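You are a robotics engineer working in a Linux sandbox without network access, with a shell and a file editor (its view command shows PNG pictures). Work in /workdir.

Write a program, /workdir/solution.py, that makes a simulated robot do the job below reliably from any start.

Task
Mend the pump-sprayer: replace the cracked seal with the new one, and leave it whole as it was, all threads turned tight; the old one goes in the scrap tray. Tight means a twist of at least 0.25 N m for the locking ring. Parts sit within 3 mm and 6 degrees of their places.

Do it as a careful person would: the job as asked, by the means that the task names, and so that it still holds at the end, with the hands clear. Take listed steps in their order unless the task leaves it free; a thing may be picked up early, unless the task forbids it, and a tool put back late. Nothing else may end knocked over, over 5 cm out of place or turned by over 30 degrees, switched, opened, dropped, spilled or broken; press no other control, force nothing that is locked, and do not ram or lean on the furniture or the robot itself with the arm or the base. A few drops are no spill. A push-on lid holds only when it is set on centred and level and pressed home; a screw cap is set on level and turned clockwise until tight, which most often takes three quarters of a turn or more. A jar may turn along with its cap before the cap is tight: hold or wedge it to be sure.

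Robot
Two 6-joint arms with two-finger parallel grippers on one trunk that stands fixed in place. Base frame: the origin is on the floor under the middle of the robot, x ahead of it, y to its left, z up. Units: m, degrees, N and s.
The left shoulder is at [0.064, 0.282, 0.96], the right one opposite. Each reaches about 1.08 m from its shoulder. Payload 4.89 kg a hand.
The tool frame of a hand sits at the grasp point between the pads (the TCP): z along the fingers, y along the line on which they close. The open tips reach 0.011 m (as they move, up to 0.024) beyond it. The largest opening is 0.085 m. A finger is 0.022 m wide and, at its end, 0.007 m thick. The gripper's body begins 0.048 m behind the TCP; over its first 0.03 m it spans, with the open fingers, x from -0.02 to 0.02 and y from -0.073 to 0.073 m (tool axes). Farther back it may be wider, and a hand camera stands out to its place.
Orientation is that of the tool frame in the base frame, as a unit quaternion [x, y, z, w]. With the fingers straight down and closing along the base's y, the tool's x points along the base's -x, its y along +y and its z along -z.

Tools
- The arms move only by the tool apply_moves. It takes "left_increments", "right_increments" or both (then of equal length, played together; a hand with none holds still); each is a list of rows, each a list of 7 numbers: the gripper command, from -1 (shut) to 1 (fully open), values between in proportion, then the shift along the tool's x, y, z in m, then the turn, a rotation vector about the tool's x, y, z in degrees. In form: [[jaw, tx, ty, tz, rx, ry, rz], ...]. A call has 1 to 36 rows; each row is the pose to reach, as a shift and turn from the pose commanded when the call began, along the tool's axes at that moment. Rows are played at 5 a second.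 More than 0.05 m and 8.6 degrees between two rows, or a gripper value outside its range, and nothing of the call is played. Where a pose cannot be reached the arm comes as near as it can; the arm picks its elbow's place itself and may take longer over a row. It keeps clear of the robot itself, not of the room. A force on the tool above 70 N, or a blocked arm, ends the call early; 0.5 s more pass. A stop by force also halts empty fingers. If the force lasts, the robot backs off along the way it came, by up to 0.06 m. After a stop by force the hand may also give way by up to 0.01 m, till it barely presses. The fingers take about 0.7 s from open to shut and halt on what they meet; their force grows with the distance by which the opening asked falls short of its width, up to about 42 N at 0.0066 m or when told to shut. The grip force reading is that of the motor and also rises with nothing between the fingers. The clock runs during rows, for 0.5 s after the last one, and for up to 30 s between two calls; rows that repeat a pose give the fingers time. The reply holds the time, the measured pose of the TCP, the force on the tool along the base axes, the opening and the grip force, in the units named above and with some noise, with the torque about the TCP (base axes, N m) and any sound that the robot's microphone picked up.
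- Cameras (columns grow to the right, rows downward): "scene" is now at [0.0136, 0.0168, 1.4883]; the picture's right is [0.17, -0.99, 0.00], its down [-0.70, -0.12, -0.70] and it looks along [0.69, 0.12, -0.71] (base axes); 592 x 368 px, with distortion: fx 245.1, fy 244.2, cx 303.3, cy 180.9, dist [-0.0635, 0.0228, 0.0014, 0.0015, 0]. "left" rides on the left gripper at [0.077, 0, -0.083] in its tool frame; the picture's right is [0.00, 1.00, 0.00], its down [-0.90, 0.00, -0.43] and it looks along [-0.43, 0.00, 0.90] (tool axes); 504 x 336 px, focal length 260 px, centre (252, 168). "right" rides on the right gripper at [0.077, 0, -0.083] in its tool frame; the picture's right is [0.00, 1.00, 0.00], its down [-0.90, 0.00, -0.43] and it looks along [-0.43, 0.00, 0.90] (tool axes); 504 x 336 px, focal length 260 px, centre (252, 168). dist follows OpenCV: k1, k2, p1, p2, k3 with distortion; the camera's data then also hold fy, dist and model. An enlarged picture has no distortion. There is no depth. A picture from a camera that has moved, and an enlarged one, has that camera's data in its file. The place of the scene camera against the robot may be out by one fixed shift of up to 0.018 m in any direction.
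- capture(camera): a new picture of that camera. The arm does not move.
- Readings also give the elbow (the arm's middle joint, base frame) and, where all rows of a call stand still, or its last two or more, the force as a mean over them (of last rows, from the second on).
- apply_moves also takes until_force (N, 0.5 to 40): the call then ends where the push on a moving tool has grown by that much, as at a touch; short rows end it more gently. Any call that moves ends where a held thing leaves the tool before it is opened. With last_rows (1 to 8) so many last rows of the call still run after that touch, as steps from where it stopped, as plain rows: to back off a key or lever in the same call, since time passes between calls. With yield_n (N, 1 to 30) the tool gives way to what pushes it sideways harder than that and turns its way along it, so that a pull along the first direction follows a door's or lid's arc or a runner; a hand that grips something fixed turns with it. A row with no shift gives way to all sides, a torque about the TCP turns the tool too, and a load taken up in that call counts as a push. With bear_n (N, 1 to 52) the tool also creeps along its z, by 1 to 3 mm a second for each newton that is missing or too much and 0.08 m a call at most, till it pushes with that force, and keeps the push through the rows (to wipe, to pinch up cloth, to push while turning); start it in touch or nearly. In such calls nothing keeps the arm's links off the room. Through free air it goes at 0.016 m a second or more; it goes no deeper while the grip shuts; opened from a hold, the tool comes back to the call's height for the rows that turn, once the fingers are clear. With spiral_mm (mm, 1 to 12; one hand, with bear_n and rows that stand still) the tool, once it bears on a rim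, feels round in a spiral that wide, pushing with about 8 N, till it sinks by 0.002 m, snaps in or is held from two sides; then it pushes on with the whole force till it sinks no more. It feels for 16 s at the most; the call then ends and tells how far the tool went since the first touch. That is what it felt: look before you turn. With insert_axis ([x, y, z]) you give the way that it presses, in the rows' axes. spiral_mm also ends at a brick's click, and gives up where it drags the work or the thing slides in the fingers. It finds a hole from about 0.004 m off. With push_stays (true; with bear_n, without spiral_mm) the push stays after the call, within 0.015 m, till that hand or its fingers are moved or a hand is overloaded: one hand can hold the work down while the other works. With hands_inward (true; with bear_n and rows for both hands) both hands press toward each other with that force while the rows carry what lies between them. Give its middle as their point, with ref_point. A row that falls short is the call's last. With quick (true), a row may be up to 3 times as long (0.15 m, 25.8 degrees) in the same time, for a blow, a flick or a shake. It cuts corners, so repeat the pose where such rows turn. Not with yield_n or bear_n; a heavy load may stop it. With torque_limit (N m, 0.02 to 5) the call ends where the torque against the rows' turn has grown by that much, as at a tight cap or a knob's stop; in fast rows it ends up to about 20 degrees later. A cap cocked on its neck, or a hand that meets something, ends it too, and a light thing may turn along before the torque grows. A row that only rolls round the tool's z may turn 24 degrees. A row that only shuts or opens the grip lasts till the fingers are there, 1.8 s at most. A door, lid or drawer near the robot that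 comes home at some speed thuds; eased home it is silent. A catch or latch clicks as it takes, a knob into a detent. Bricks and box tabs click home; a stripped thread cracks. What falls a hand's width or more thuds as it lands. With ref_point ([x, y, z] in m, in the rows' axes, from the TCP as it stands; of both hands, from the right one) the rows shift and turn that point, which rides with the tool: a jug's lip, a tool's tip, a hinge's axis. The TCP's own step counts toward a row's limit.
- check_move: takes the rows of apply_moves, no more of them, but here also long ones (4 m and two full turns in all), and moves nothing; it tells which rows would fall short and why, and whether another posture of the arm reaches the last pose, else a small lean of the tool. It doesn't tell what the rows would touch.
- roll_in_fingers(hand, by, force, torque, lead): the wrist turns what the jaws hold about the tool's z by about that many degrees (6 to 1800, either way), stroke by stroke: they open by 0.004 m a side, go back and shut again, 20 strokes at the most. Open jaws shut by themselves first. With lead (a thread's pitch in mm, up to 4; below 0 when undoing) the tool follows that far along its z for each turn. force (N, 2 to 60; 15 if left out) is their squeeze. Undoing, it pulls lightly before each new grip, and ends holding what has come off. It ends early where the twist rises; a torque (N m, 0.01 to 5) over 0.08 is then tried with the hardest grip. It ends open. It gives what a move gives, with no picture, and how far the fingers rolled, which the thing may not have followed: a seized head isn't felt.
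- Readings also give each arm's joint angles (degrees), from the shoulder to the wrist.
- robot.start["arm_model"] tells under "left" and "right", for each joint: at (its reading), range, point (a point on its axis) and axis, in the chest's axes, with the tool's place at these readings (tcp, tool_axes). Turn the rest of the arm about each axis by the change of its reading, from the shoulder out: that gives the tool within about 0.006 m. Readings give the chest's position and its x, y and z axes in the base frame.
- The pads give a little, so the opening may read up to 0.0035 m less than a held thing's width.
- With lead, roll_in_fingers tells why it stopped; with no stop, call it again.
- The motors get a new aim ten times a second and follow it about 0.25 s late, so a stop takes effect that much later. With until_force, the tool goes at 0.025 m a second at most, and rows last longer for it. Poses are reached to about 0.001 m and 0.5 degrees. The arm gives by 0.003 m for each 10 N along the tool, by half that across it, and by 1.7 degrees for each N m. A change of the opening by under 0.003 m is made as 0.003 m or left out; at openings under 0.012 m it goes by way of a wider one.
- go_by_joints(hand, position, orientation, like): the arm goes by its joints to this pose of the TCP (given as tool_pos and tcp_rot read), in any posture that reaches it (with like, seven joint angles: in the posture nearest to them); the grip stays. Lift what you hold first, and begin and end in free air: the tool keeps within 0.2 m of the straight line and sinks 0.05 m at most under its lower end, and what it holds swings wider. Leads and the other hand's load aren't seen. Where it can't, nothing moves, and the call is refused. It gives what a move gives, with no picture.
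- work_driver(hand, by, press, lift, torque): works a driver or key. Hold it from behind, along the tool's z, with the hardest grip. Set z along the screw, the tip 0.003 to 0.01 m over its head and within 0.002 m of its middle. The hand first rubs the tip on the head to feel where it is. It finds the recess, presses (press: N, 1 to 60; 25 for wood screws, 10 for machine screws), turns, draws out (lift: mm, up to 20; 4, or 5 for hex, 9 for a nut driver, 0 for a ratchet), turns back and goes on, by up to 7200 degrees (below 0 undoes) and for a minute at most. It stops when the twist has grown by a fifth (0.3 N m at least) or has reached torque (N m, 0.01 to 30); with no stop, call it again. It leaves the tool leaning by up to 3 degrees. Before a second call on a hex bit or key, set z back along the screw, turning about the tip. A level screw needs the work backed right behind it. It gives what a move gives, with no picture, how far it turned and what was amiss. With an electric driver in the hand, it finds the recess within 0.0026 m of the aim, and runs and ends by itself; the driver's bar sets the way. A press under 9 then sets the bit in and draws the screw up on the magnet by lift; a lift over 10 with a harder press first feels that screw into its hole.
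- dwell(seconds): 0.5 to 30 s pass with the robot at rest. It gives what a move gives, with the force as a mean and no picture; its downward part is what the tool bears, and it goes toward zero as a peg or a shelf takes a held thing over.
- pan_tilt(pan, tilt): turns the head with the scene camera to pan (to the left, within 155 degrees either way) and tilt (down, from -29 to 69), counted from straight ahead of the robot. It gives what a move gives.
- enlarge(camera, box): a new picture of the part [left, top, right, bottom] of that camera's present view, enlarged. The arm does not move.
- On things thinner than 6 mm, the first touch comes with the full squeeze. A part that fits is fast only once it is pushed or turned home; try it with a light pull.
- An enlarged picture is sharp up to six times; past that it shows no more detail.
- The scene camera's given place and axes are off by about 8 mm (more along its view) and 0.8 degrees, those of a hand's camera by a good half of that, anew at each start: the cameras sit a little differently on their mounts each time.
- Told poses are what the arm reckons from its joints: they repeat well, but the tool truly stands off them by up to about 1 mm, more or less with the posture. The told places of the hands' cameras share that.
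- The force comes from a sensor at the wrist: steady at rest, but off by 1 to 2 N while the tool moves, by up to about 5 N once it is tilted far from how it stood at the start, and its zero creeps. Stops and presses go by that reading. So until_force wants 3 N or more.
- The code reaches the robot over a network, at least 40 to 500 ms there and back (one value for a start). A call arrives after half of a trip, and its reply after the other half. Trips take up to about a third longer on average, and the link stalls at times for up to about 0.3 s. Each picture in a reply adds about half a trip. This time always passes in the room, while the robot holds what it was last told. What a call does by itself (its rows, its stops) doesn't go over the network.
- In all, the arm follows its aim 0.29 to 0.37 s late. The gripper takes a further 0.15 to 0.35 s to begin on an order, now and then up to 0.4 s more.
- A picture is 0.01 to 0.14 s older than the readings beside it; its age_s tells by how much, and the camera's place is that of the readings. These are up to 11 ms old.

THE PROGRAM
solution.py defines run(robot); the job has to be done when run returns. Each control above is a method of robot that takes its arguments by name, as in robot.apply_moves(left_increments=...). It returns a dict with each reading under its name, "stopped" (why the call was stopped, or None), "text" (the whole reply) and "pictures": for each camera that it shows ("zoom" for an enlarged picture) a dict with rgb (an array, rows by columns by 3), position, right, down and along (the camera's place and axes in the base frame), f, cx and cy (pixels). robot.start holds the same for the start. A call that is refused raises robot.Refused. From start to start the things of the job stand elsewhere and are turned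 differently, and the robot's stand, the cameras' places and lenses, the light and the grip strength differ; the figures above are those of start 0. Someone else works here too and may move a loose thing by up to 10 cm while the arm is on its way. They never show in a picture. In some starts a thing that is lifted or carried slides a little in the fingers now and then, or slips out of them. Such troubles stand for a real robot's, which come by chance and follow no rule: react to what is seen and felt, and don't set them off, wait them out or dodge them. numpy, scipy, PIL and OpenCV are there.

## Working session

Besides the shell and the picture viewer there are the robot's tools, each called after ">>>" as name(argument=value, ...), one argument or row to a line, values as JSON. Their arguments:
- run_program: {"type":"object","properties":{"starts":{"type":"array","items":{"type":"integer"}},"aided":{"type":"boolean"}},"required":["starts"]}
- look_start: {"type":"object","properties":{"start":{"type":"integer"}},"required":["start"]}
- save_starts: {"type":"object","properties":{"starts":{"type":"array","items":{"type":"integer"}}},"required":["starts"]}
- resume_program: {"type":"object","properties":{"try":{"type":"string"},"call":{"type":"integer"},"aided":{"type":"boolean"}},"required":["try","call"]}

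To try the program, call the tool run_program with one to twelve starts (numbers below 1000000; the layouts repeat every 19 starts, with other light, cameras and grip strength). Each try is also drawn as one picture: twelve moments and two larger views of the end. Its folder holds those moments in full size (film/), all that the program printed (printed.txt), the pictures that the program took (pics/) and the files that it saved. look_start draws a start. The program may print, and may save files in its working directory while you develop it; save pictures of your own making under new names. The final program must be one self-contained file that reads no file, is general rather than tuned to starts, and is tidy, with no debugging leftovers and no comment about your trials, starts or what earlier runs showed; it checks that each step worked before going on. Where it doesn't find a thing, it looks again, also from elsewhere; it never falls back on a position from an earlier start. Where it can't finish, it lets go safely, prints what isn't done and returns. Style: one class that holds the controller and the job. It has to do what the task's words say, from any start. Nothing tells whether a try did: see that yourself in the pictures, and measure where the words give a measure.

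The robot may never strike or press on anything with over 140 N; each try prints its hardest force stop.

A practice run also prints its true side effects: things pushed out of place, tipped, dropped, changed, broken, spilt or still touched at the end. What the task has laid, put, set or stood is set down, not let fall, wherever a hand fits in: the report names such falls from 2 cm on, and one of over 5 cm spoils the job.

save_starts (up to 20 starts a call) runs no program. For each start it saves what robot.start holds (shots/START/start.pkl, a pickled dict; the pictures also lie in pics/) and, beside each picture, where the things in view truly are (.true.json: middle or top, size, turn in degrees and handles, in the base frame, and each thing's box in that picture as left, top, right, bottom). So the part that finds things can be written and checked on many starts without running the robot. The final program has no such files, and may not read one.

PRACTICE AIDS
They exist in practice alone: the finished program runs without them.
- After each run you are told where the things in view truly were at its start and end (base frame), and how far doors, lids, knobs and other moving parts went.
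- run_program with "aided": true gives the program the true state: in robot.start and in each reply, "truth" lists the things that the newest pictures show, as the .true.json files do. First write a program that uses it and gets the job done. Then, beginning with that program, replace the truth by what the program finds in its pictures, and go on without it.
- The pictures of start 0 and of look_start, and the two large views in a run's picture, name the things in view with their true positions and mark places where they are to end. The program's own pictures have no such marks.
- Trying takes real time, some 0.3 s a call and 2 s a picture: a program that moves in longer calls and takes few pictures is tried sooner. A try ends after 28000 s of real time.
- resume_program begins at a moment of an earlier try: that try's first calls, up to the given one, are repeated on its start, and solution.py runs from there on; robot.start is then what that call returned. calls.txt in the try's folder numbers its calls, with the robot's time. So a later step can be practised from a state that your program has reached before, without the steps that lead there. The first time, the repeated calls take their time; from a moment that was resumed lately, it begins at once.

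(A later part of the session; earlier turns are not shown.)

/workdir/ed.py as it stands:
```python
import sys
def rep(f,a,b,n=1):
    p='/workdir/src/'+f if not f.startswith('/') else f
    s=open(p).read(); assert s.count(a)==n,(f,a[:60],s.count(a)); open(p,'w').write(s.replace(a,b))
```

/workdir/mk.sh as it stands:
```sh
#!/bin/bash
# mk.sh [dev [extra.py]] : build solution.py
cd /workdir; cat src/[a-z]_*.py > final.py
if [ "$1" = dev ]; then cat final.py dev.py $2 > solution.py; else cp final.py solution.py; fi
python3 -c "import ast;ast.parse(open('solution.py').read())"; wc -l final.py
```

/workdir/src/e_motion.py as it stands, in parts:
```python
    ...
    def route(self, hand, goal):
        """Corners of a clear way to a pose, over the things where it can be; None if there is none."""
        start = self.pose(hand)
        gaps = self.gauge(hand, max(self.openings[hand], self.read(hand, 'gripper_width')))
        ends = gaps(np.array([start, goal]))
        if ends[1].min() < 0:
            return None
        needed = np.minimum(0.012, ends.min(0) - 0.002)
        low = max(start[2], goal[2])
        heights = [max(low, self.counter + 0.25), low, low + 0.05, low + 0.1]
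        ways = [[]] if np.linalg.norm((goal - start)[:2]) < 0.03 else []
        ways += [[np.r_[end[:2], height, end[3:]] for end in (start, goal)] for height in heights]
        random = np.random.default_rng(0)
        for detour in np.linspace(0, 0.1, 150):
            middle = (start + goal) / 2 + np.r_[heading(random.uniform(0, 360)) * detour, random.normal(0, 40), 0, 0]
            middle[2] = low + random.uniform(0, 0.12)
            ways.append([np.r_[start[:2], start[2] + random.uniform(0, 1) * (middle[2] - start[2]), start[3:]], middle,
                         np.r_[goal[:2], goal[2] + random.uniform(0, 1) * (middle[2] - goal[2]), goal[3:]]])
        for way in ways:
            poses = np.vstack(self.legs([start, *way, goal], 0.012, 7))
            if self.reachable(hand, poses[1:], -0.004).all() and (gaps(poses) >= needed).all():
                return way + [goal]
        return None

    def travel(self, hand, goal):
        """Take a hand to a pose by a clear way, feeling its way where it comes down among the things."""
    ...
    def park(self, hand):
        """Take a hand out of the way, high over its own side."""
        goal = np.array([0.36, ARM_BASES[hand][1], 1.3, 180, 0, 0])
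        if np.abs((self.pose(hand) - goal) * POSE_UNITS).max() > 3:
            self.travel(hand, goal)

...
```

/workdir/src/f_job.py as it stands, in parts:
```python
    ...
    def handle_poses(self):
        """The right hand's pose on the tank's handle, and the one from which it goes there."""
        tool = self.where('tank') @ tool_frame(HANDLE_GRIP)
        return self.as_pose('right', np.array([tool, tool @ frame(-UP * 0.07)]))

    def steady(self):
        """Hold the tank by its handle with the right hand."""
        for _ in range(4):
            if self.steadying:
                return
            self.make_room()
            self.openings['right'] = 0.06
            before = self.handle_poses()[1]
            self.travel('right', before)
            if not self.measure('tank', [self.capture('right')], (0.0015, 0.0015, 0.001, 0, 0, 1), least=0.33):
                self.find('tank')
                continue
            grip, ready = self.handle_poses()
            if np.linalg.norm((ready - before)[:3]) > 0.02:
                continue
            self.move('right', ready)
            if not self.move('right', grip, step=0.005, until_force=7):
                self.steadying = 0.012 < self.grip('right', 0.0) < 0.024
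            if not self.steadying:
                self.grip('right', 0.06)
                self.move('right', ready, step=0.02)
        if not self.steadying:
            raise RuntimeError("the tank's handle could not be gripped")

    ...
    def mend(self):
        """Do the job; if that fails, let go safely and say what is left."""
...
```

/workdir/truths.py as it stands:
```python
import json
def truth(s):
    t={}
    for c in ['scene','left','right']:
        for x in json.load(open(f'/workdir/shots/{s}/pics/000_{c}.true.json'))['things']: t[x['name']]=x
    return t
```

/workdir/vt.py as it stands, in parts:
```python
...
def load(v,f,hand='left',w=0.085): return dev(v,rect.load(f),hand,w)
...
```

```bash
cd /workdir && cat > tmp/p.py <<'EOF'
from ed import rep
rep('e_motion.py','''        heights = [max(low, self.counter + 0.25), low, low + 0.05, low + 0.1]
''','''        heights = [max(low, self.counter + 0.25), self.counter + 0.25, low, low + 0.05, low + 0.1]
''')
rep('e_motion.py','''[[np.r_[end[:2], height, end[3:]] for end in (start, goal)] for height in heights]''','''[[np.r_[end[:2], max(end[2], height), end[3:]] for end in (start, goal)] for height in heights]''')
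rep('f_job.py','''            before = self.handle_poses()[1]
            self.travel('right', before)
''','''            before = self.handle_poses()[1]
            if self.route('right', before) is None:
                self.park('left')
            self.travel('right', before)
''')
EOF
PYTHONPATH=. python3 tmp/p.py && ./mk.sh dev && cat > tmp/m3.py <<'EOF'
import sys; sys.path.insert(0,'.')
from mock import *
class M(Mock):
    nd=0; nr=0
    def route(s,h,g):
        r=super().route(h,g)
        if r is None: s.nr+=1
        elif len(r)==4: s.nd+=1
        return r
for f in sys.argv[1:]:
    m=M(pickle.load(open(f,'rb')),False); m.mend(); print(f,'detours',m.nd,'noroute',m.nr,[l for l in m.log if 'UNRE' in l])
EOF
time python3 tmp/m3.py runs/03[47]*/state_0*_make_room.pkl 2>&1 | grep -v "has its new" | cut -c1-150 | head -40
```

```text
1535 final.py
runs/034_start193/state_033_make_room.pkl detours 1 noroute 0 []
runs/034_start204/state_046_make_room.pkl detours 0 noroute 0 []
runs/034_start205/state_033_make_room.pkl detours 7 noroute 0 []
runs/034_start209/state_033_make_room.pkl detours 0 noroute 1 []
runs/034_start221/state_033_make_room.pkl detours 0 noroute 0 []
runs/034_start222/state_033_make_room.pkl detours 6 noroute 0 []
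runs/034_start224/state_033_make_room.pkl detours 7 noroute 0 []
runs/034_start227/state_033_make_room.pkl detours 0 noroute 0 []
runs/037_start228/state_033_make_room.pkl detours 0 noroute 1 []
runs/037_start229/state_033_make_room.pkl detours 0 noroute 0 []
runs/037_start230/state_033_make_room.pkl detours 0 noroute 0 []
runs/037_start232/state_033_make_room.pkl detours 2 noroute 0 []
runs/037_start236/state_033_make_room.pkl detours 0 noroute 0 []
runs/037_start237/state_033_make_room.pkl detours 0 noroute 0 []
runs/037_start238/state_033_make_room.pkl detours 0 noroute 0 []
runs/037_start239/state_033_make_room.pkl detours 0 noroute 0 []
runs/037_start240/state_033_make_room.pkl detours 0 noroute 0 []
runs/037_start243/state_033_make_room.pkl detours 7 noroute 0 []
real	1m36.003s
user	1m33.796s
sys	0m0.830s
```

```bash
cd /workdir && python3 -c "
from truths import truth
import numpy as np
for s in range(19):
    t=truth(s); n=t.get('new seal'); b=t['pump barrel']; k=t['pump sprayer tank']
    if n:
        d=np.array(n['centre'])-b['centre']; 
        print(s,'dist %.0f'%(np.hypot(*d[:2])*1000),'bearing rel handle %.0f'%((np.degrees(np.arctan2(d[1],d[0]))-k['yaw']+180)%360-180),'z',n['centre'][2],'tilt',n['tilt'],'tank z',k['centre'][2],'tilt',k['tilt'], 'tank',b['centre'][:2],'yaw',k['yaw'],'seal',n['centre'][:2])
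    else: print(s,'not seen',b['centre'][:2])
"; ls tmp/*.py | tr '\n' ' '; ls runs | tr '\n' ' ' | cut -c1-3000
```

```text
0 dist 92 bearing rel handle -107 z 0.917 tilt 0 tank z 0.985 tilt 0 tank [0.625, 0.058] yaw -60.0 seal [0.535, 0.038]
1 dist 135 bearing rel handle -84 z 0.917 tilt 0 tank z 0.985 tilt 0 tank [0.678, -0.057] yaw -70.0 seal [0.557, -0.116]
2 dist 98 bearing rel handle -153 z 0.917 tilt 0 tank z 0.985 tilt 0 tank [0.655, 0.006] yaw 0.0 seal [0.568, -0.039]
3 dist 57 bearing rel handle -75 z 0.92 tilt 6 tank z 0.985 tilt 0 tank [0.621, -0.055] yaw 14.0 seal [0.649, -0.105]
4 dist 77 bearing rel handle -85 z 0.917 tilt 0 tank z 0.985 tilt 0 tank [0.728, -0.028] yaw -24.0 seal [0.703, -0.101]
5 dist 58 bearing rel handle -45 z 0.92 tilt 5 tank z 0.985 tilt 0 tank [0.628, -0.159] yaw -36.0 seal [0.637, -0.216]
6 dist 62 bearing rel handle -171 z 0.919 tilt 5 tank z 0.985 tilt 0 tank [0.692, -0.051] yaw -4.0 seal [0.63, -0.056]
7 dist 70 bearing rel handle -147 z 0.917 tilt 1 tank z 0.986 tilt 2 tank [0.598, 0.063] yaw -6.0 seal [0.536, 0.031]
8 dist 87 bearing rel handle -53 z 0.917 tilt 0 tank z 0.985 tilt 0 tank [0.599, 0.029] yaw -43.0 seal [0.59, -0.058]
9 dist 83 bearing rel handle -179 z 0.917 tilt 0 tank z 0.985 tilt 0 tank [0.688, -0.176] yaw -30.0 seal [0.615, -0.136]
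10 dist 191 bearing rel handle -68 z 0.917 tilt 0 tank z 0.985 tilt 0 tank [0.686, 0.035] yaw -41.0 seal [0.624, -0.146]
11 dist 91 bearing rel handle -49 z 0.917 tilt 0 tank z 0.985 tilt 0 tank [0.512, 0.128] yaw -48.0 seal [0.501, 0.038]
12 dist 130 bearing rel handle -75 z 0.917 tilt 0 tank z 0.985 tilt 0 tank [0.777, -0.059] yaw -97.0 seal [0.648, -0.076]
13 dist 76 bearing rel handle -157 z 0.917 tilt 0 tank z 0.985 tilt 0 tank [0.816, -0.14] yaw -29.0 seal [0.74, -0.132]
14 dist 206 bearing rel handle -31 z 0.917 tilt 0 tank z 0.985 tilt 0 tank [0.576, -0.01] yaw -99.0 seal [0.444, -0.168]
15 dist 101 bearing rel handle -91 z 0.917 tilt 0 tank z 0.985 tilt 0 tank [0.687, 0.023] yaw 10.0 seal [0.703, -0.077]
16 dist 126 bearing rel handle -90 z 0.917 tilt 0 tank z 0.985 tilt 0 tank [0.399, -0.055] yaw -53.0 seal [0.298, -0.131]
17 dist 52 bearing rel handle -163 z 0.92 tilt 10 tank z 0.985 tilt 0 tank [0.642, -0.129] yaw -10.0 seal [0.59, -0.135]
18 dist 189 bearing rel handle -58 z 0.917 tilt 0 tank z 0.985 tilt 0 tank [0.668, -0.014] yaw -79.0 seal [0.53, -0.143]
tmp/cases.py tmp/e1.py tmp/m1.py tmp/m2.py tmp/m3.py tmp/p.py tmp/res.py tmp/slides.py tmp/t1.py tmp/t2.py tmp/t3.py tmp/x1.py tmp/x10.py tmp/x11.py tmp/x12.py tmp/x2.py tmp/x3.py tmp/x4.py tmp/x5.py tmp/x6.py tmp/x7.py tmp/x8.py tmp/x9.py tmp/x9a.py 002_start16 004_start0 005_start0 006_start0 007_start0 008_start0 009_start0 010_start0 011_start0 012_start0 013_start0 014_start13 014_start14 014_start17 014_start3 014_start7 014_start8 015_start0 016_start0 017_start0 018_start0 019_start0 020_start0 021_start1 021_start2 021_start3 021_start4 021_start5 021_start6 022_start2 023_start3 024_start3 025_start3 026_start17 026_start3 027_start1 027_start10 027_start2 027_start7 027_start8 027_start9 028_start2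 029_start7 030_start7 031_start193 031_start194 031_start201 031_start202 031_start203 031_start204 031_start205 031_start206 031_start208 032_start202 033_start202 034_start193 034_start194 034_start202 034_start204 034_start205 034_start209 034_start221 034_start222 034_start224 034_start227 035_start209 036_start209 037_start228 037_start229 037_start230 037_start232 037_start236 037_start237 037_start238 037_start239 037_start240 037_start243 038_start240 039_start240 040_start240 041_start240 042_start240 043_start202 043_start205 043_start229 043_start232 043_start240 043_start243 044_start229 045_start229 046_start229 047_start229 048_start202 048_start205 048_start222 048_start224 048_start229 048_start239 048_start240 048_start243 049_start239 
```

```bash
cd /workdir && for r in 023_start3 024_start3 025_start3 026_start3 026_start17 029_start7 030_start7; do echo "== $r"; ls runs/$r | tr '\n' ' ' | cut -c1-400; echo; tail -n 22 runs/$r/log.txt | cut -c1-170; done | head -150
```

```text
== 023_start3
calls.txt film film.png log.txt m147_tank.jpg pics printed.txt solution.py x152_p.jpg x154_a.jpg x156_b.jpg x158_c.jpg x160_d.jpg x162_d.jpg x164_d.jpg x166_d.jpg x168_d.jpg x170_d.jpg x172_d.jpg x174_d.jpg x176_d.jpg 

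 169  417.1  guarded left free short [ 1.  -0.7  0.8] z 939.2 F [16.8 -7.9  5.4]
 170  417.1  6 (array([475., -30., 927.]), 5, 170) (array([528., -11., 985.]), 1, 170) [16.8 -7.9  5.4] [-12.7   5.8   2.7] 44.0 26.9
 171  419.1  guarded left free short [ 1.  -0.4  1.1] z 939.5 F [20.2 -9.6  6.6]
 172  419.1  7 (array([471., -30., 927.]), 5, 172) (array([525., -10., 986.]), 1, 172) [20.2 -9.6  6.6] [-16.2   8.4   2.8] 44.0 26.8
 173  421.2  guarded left free short [ 0.9 -1.1  0.8] z 939.2 F [ 23.7 -10.8   9.4]
 174  421.2  8 (array([468., -32., 927.]), 6, 174) (array([521., -10., 986.]), 1, 174) [ 23.7 -10.8   9.4] [-17.6   9.3   2.2] 43.7 27.0
 175  423.2  guarded left free short [ 0.8 -0.1  0.8] z 939.2 F [ 26.4 -13.9   9. ]
 176  423.2  9 (array([466., -32., 928.]), 6, 176) (array([519., -10., 986.]), 2, 176) [ 26.4 -13.9   9. ] [-20.8  10.8   0.8] 43.7 27.1
 177  424.9     !! apply_moves ['stopped in row 4 (left hand): the held thing left the tool; the commanded pose is now the measured one']
 177  424.9  Traceback (most recent call last):
  File "solution.py", line 1433, in run
    try: MAIN(d)
         ~~~~^^^
  File "solution.py", line 1452, in MAIN
    st=d.move(h,P+np.r_[out*0.004*k,0,0,0],step=0.002,until_force=25); snap(d,h,'d'); LOG(k,tru(d,'new seal'),tru(d,'tank'),d.read(h,'contact_force'),d.read('right','cont
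  File "solution.py", line 1398, in move
    r=super().move(hand,*c,**k)
  File "solution.py", line 727, in move
    raise RuntimeError(f'the {hand} hand was stopped: {stopped}')
RuntimeError: the left hand was stopped: stopped in row 4 (left hand): the held thing left the tool; the commanded pose is now the measured one

 177  424.9  END cpu 1
== 024_start3
calls.txt film film.png log.txt m147_tank.jpg pics printed.txt solution.py x155_g.jpg x157_up.jpg x159_up.jpg x161_up.jpg 

 145  373.1  > steady
 145  373.1   travel right [ 546.6 -171.2 1031.   269.2   55.    -0. ]
 147  378.9   measure tank on None: ok e0.48 c0.79 at [548.5 -10.2 911.6] lean 0.0 moved [-0.3 -0.3 -1.3] err [ 0.4 -0.7  1.6] truetilt 0 yawerr -0.0  
 149  385.0   guarded right free short [0.4 0.7 0.3] z 989.9 F [-1.3  0.1  0.5]
 150  387.4   grip right 0.0 -> 0.0176 N 26.5 F [-0.8  0.7  0.8]
 150  387.4  travel left [ 360.  420. 1300.  180.    0.    0.]
 151  393.2  travel left [456.1 -32.8 981.7 193.8  30.   -0. ]
 153  402.6  guarded left free short [ 0.8 -0.4  0.6] z 939.0 F [-0.3  1.8  1.2]
 154  404.7  grip left 0.0 -> 0.0448 N 26.7 F [-0.4  1.6  1.9]
 155  404.7  g r 57.9 z 926.0 tilt 5 yaw 135.0 | tank tilt 0 F [-0.4  1.6  1.9] T [0.14, 0.17, -0.17] w 44.8 26.7 tcp [480.  -26.6 938.7 193.4  30.2  -0.4]
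 156  406.5  guarded left free short [ 0.2 -0.  -2.9] z 939.5 F [-3.3  3.  -4.2]
 157  406.5  up r 57.7 z 927.0 tilt 5 yaw 135.0 | tank tilt 0 F [-3.3  3.  -4.2] T [0.21, 0.09, -0.13] w 44.8 26.7 tcp [480.5 -26.9 939.5 193.6  29.7  -0.2]
 158  408.8  guarded left free short [ 0.4  1.2 -2.3] z 944.1 F [ -2.5   4.1 -11. ]
 159  408.8  up r 58.4 z 931.0 tilt 5 yaw 135.0 | tank tilt 1 F [ -2.5   4.1 -11. ] T [0.26, 0.26, -0.12] w 44.8 26.5 tcp [480.7 -25.7 944.1 193.7  29.8  -0.1]
 160  411.0  guarded left free short [-0.8  0.9 -0.4] z 950.0 F [ -3.8   8.3 -12.2]
 161  411.0  up r 59.1 z 936.0 tilt 6 yaw 134.0 | tank tilt 3 F [ -3.8   8.3 -12.2] T [0.21, 0.2, 0.06] w 45.1 26.4 tcp [479.5 -26.  950.  194.1  30.1  -0.5]
 161  411.0  END cpu 1
== 025_start3
calls.txt film film.png log.txt m147_tank.jpg pics printed.txt solution.py x155_g.jpg x157_pull.jpg x159_dwell.jpg x161_dwell.jpg x163_dwell.jpg x165_dwell.jpg x167_back.jpg x169_radial8.jpg x171_radial-8.jpg x173_radial0.jpg x175_vertical8.jpg x177_vertical-8.jpg x179_vertical0.jpg x181_tangential8.jpg x183_tangential-8.jpg x185_tangential0.jpg 

 150  387.1   grip right 0.0 -> 0.0176 N 26.5 F [-0.4  0.3  0.8]
 150  387.1  travel left [ 360.  420. 1300.  180.    0.    0.]
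 151  393.0  travel left [456.2 -33.3 981.7 194.5  30.   -0. ]
 153  402.3  guarded left free short [ 0.1 -0.1  0.1] z 938.5 F [-0.8  1.4  1.4]
 154  404.5  grip left 0.0 -> 0.0448 N 26.7 F [-2.5  0.7  1.5]
 155  404.5  g r 58.9 z 926.0 tilt 5 yaw 135.0 | tank tilt 0 F [-2.5  0.7  1.5] T [0.25, 0.18, -0.18] w 44.8 26.7 tcp [479.7 -26.6 938.7 194.3  30.1  -0.3]
 157  408.5  pull r 57.7 z 927.0 tilt 5 yaw 135.0 | tank tilt 1 F [ 9.5 -2.1  1.3] T [-0.02, -0.07, -0.2] w 44.5 24.9 tcp [459.3 -33.9 939.5 194.8  30.4   0.4]
 159  434.4  dwell r 58.0 z 927.0 tilt 5 yaw 135.0 | tank tilt 1 F [ 5.5 -3.3  2.6] T [-0.14, -0.06, -0.19] w 44.0 24.1 tcp [458.2 -34.9 939.8 194.8  30.2   0.5]
 161  460.2  dwell r 58.3 z 927.0 tilt 5 yaw 135.0 | tank tilt 1 F [ 4.7 -2.7  2.2] T [-0.17, -0.08, -0.23] w 44.0 24.2 tcp [457.8 -34.8 939.3 194.8  30.4   0.7]
 163  486.1  dwell r 58.7 z 926.0 tilt 5 yaw 135.0 | tank tilt 0 F [ 1.4 -2.1  1.6] T [-0.18, -0.14, -0.16] w 44.0 23.7 tcp [457.6 -34.6 939.2 194.7  30.4   0.7]
 165  512.0  dwell r 57.8 z 926.0 tilt 6 yaw 136.0 | tank tilt 0 F [ 2.7 -0.8  1.3] T [-0.06, 0.09, -0.28] w 44.0 24.1 tcp [457.5 -34.4 939.  194.7  30.4   0.7]
 167  516.0  back r 55.6 z 926.0 tilt 7 yaw 135.0 | tank tilt 2 F [-13.2   3.5   3.2] T [-0.05, 0.06, -0.41] w 44.8 26.2 tcp [475.6 -27.  938.1 194.   29.6  -0.2]
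 169  518.0  radial8 r 57.1 z 926.0 tilt 6 yaw 135.0 | tank tilt 1 F [-14.5   3.    3.4] T [0.36, 0.08, -0.19] w 45.6 26.7 tcp [479.4 -24.  938.5 198.8  29.8   8.3]
 171  520.0  radial-8 r 57.7 z 928.0 tilt 6 yaw 136.0 | tank tilt 1 F [-7.1 12.7  1.1] T [-0.77, -0.15, 0.04] w 45.1 27.2 tcp [483.3 -26.5 937.3 191.9  29.8  -6.9]
 173  521.8  radial0 r 57.9 z 926.0 tilt 5 yaw 135.0 | tank tilt 1 F [-1.9 13.2  0.6] T [0.16, -0.01, 0.01] w 45.1 26.6 tcp [482.4 -26.  937.2 193.4  30.1  -2.5]
 175  523.6  vertical8 r 56.9 z 926.0 tilt 6 yaw 136.0 | tank tilt 1 F [-4.9  8.5 -0.4] T [0.2, 0.23, -0.55] w 44.8 26.5 tcp [479.1 -30.  937.6 201.   29.8   0.3]
 177  525.6  vertical-8 r 57.9 z 927.0 tilt 5 yaw 135.0 | tank tilt 0 F [-5.9  9.  -0.7] T [0.03, 0.05, 0.51] w 44.8 25.8 tcp [480.4 -24.8 938.3 188.9  30.2   0.5]
 179  527.4  vertical0 r 57.4 z 926.0 tilt 6 yaw 136.0 | tank tilt 1 F [-7.6  8.7 -2.9] T [-0.2, 0.12, -0.42] w 44.8 26.0 tcp [479.8 -27.7 938.1 193.1  29.9   0. ]
 181  529.2  tangential8 r 57.3 z 926.0 tilt 6 yaw 135.0 | tank tilt 1 F [-6.6  9.4  0.9] T [-0.36, 0.06, -0.39] w 44.8 25.9 tcp [478.3 -28.2 936.6 194.6  37.6  -0. ]
 183  531.2  tangential-8 r 58.0 z 926.0 tilt 5 yaw 135.0 | tank tilt 0 F [-7.5  6.7 -0.7] T [-0.27, -0.08, -0.3] w 44.8 26.2 tcp [481.9 -26.4 939.8 194.4  22.3   0. ]
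 185  533.0  tangential0 r 57.1 z 926.0 tilt 6 yaw 135.0 | tank tilt 0 F [-4.5  7.7  0.7] T [0.02, 0.18, -0.12] w 44.8 25.9 tcp [481.3 -26.9 938.3 194.9  30.   -0.1]
 185  533.0  END cpu 1
== 026_start3
calls.txt film film.png log.txt pics printed.txt solution.py 

   2    1.2  {'name': 'new seal', 'centre': [0.649, -0.105, 0.92], 'size': [0.045, 0.045, 0.014], 'yaw': 150.0, 'tilt': 6, 'foot_top_z': [0.91, 0.93], 'n': 2} {'name': 'p
   4    4.1  {'name': 'new seal', 'centre': [0.649, -0.105, 0.92], 'size': [0.045, 0.045, 0.014], 'yaw': 150.0, 'tilt': 6, 'foot_top_z': [0.91, 0.93], 'n': 4} {'name': 'p
   6    9.0  {'name': 'new seal', 'centre': [0.649, -0.105, 0.92], 'size': [0.045, 0.045, 0.014], 'yaw': 150.0, 'tilt': 6, 'foot_top_z': [0.91, 0.93], 'n': 6} {'name': 'p
   8   17.9  {'name': 'new seal', 'centre': [0.649, -0.105, 0.92], 'size': [0.045, 0.045, 0.014], 'yaw': 150.0, 'tilt': 6, 'foot_top_z': [0.91, 0.93], 'n': 8} {'name': 'p
  10   34.8  {'name': 'new seal', 'centre': [0.649, -0.105, 0.92], 'size': [0.045, 0.045, 0.014], 'yaw': 150.0, 'tilt': 6, 'foot_top_z': [0.91, 0.93], 'n': 10} {'name': '
  12   65.6  {'name': 'new seal', 'centre': [0.649, -0.105, 0.92], 'size': [0.045, 0.045, 0.014], 'yaw': 150.0, 'tilt': 6, 'foot_top_z': [0.91, 0.93], 'n': 12} {'name': '
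  14   96.5  {'name': 'new seal', 'centre': [0.649, -0.105, 0.92], 'size': [0.045, 0.045, 0.014], 'yaw': 150.0, 'tilt': 6, 'foot_top_z': [0.91, 0.93], 'n': 14} {'name': '
  16  127.4  {'name': 'new seal', 'centre': [0.649, -0.105, 0.92], 'size': [0.045, 0.045, 0.014], 'yaw': 150.0, 'tilt': 6, 'foot_top_z': [0.91, 0.93], 'n': 16} {'name': '
  16  127.4  END cpu 1
== 026_start17
calls.txt film film.png log.txt pics printed.txt solution.py 

   2    1.3  {'name': 'new seal', 'centre': [0.59, -0.135, 0.92], 'size': [0.045, 0.045, 0.014], 'yaw': 149.0, 'tilt': 10, 'foot_top_z': [0.908, 0.932], 'n': 2} {'name': 
   4    4.6  {'name': 'new seal', 'centre': [0.59, -0.135, 0.92], 'size': [0.045, 0.045, 0.014], 'yaw': 149.0, 'tilt': 10, 'foot_top_z': [0.908, 0.932], 'n': 4} {'name': 
   6    9.8  {'name': 'new seal', 'centre': [0.59, -0.135, 0.92], 'size': [0.045, 0.045, 0.014], 'yaw': 149.0, 'tilt': 10, 'foot_top_z': [0.908, 0.932], 'n': 6} {'name': 
   8   19.1  {'name': 'new seal', 'centre': [0.59, -0.135, 0.92], 'size': [0.045, 0.045, 0.014], 'yaw': 149.0, 'tilt': 10, 'foot_top_z': [0.908, 0.932], 'n': 8} {'name': 
  10   36.4  {'name': 'new seal', 'centre': [0.59, -0.135, 0.92], 'size': [0.045, 0.045, 0.014], 'yaw': 149.0, 'tilt': 10, 'foot_top_z': [0.908, 0.932], 'n': 10} {'name':
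  12   67.7  {'name': 'new seal', 'centre': [0.59, -0.135, 0.92], 'size': [0.045, 0.045, 0.014], 'yaw': 149.0, 'tilt': 10, 'foot_top_z': [0.908, 0.932], 'n': 12} {'name':
  14   99.0  {'name': 'new seal', 'centre': [0.59, -0.135, 0.92], 'size': [0.045, 0.045, 0.014], 'yaw': 149.0, 'tilt': 10, 'foot_top_z': [0.908, 0.932], 'n': 14} {'name':
  16  130.3  {'name': 'new seal', 'centre': [0.59, -0.135, 0.92], 'size': [0.045, 0.045, 0.014], 'yaw': 149.0, 'tilt': 10, 'foot_top_z': [0.908, 0.932], 'n': 16} {'name':
  16  130.3  END cpu 1
== 029_start7
calls.txt film film.png log.txt m050_tank.jpg pics printed.txt solution.py x058_open.jpg x060_g.jpg x062_pull1.jpg x064_pull2.jpg x066_pull3.jpg x068_pull4.jpg x070_pull5.jpg x072_pull6.jpg 

  47  159.9  > steady
  47  159.9   travel right [ 723.5  -53.  1031.1  294.9   55.     0. ]
  49  172.5   guarded right free short [ 0.5 -0.7  0.4] z 1031.5 F [ 1.9 -0.7 -2. ]
  50  172.5   measure tank on None: ok e0.54 c0.73 at [654.7  94.  912.2] lean 0.0 moved [-1.   0.7 -0.7] err [ 1.2 -2.1  1.2] truetilt 2 yawerr -1.0  
  52  179.1   guarded right free short [0.1 0.  0. ] z 990.2 F [ 2.3 -0.8 -2. ]
  53  181.6   grip right 0.0 -> 0.0176 N 33.0 F [ 1.7 -0.4 -1.9]
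  53  181.6  travel left [ 360.  420. 1300.  180.    0.    0.]
  54  183.0  travel left [568.3 146.7 977.7 148.7  28.    0. ]
  56  191.3  guarded left free short [ 0.6 -0.6  0.7] z 978.4 F [ 0.3 -0.2  1.8]
  57  195.1  guarded left free short [ 0.2 -0.1 -0.5] z 933.1 F [0.4 0.2 2. ]
  59  197.9  grip left 0.0 -> 0.0436 N 32.6 F [0.9 0.1 4.6]
  71  213.8     !! apply_moves ['stopped in row 6 (left hand): the held thing left the tool; the commanded pose is now the measured one']
  72  213.8  END cpu 1
== 030_start7
calls.txt film film.png log.txt pics printed.txt solution.py x053_open.jpg x055_press.jpg x057_g.jpg x059_vertical15.jpg x061_vertical-15.jpg x063_vertical0.jpg x065_tangential-12.jpg x067_tangential-24.jpg x069_tangential0.jpg x071_radial15.jpg x073_radial-15.jpg x075_radial0.jpg 

  47  159.9  travel right [ 653.7   87.7 1164.   250.    15.     0. ]
  49  170.0  guarded right stop short [-0.2 -0.1 11.3] z 1145.3 F [ 0.1 -0.4  0.6]
  49  170.0  travel left [565.1 148.6 975.6 148.6  32.    0. ]
  51  178.4  guarded left free short [ 0.5  0.2 -0.2] z 975.4 F [ 0.8 -0.6  1.8]
  52  182.2  guarded left free short [-0.2 -0.3  0.2] z 933.4 F [ 0.5 -0.2  2.1]
  56  188.3  grip left 0.0 -> 0.0436 N 32.6 F [3.6 4.2 4. ]
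  72  210.4     !! apply_moves ['stopped in row 9 (left hand): the held thing left the tool; the commanded pose is now the measured one']
  74  214.3     !! apply_moves ['stops so far: 1, the hardest at 70 N', 'stopped in row 14 (left hand): the force on the tool passed its limit at 70 N (the readings are f
  75  214.3  END cpu 1
```

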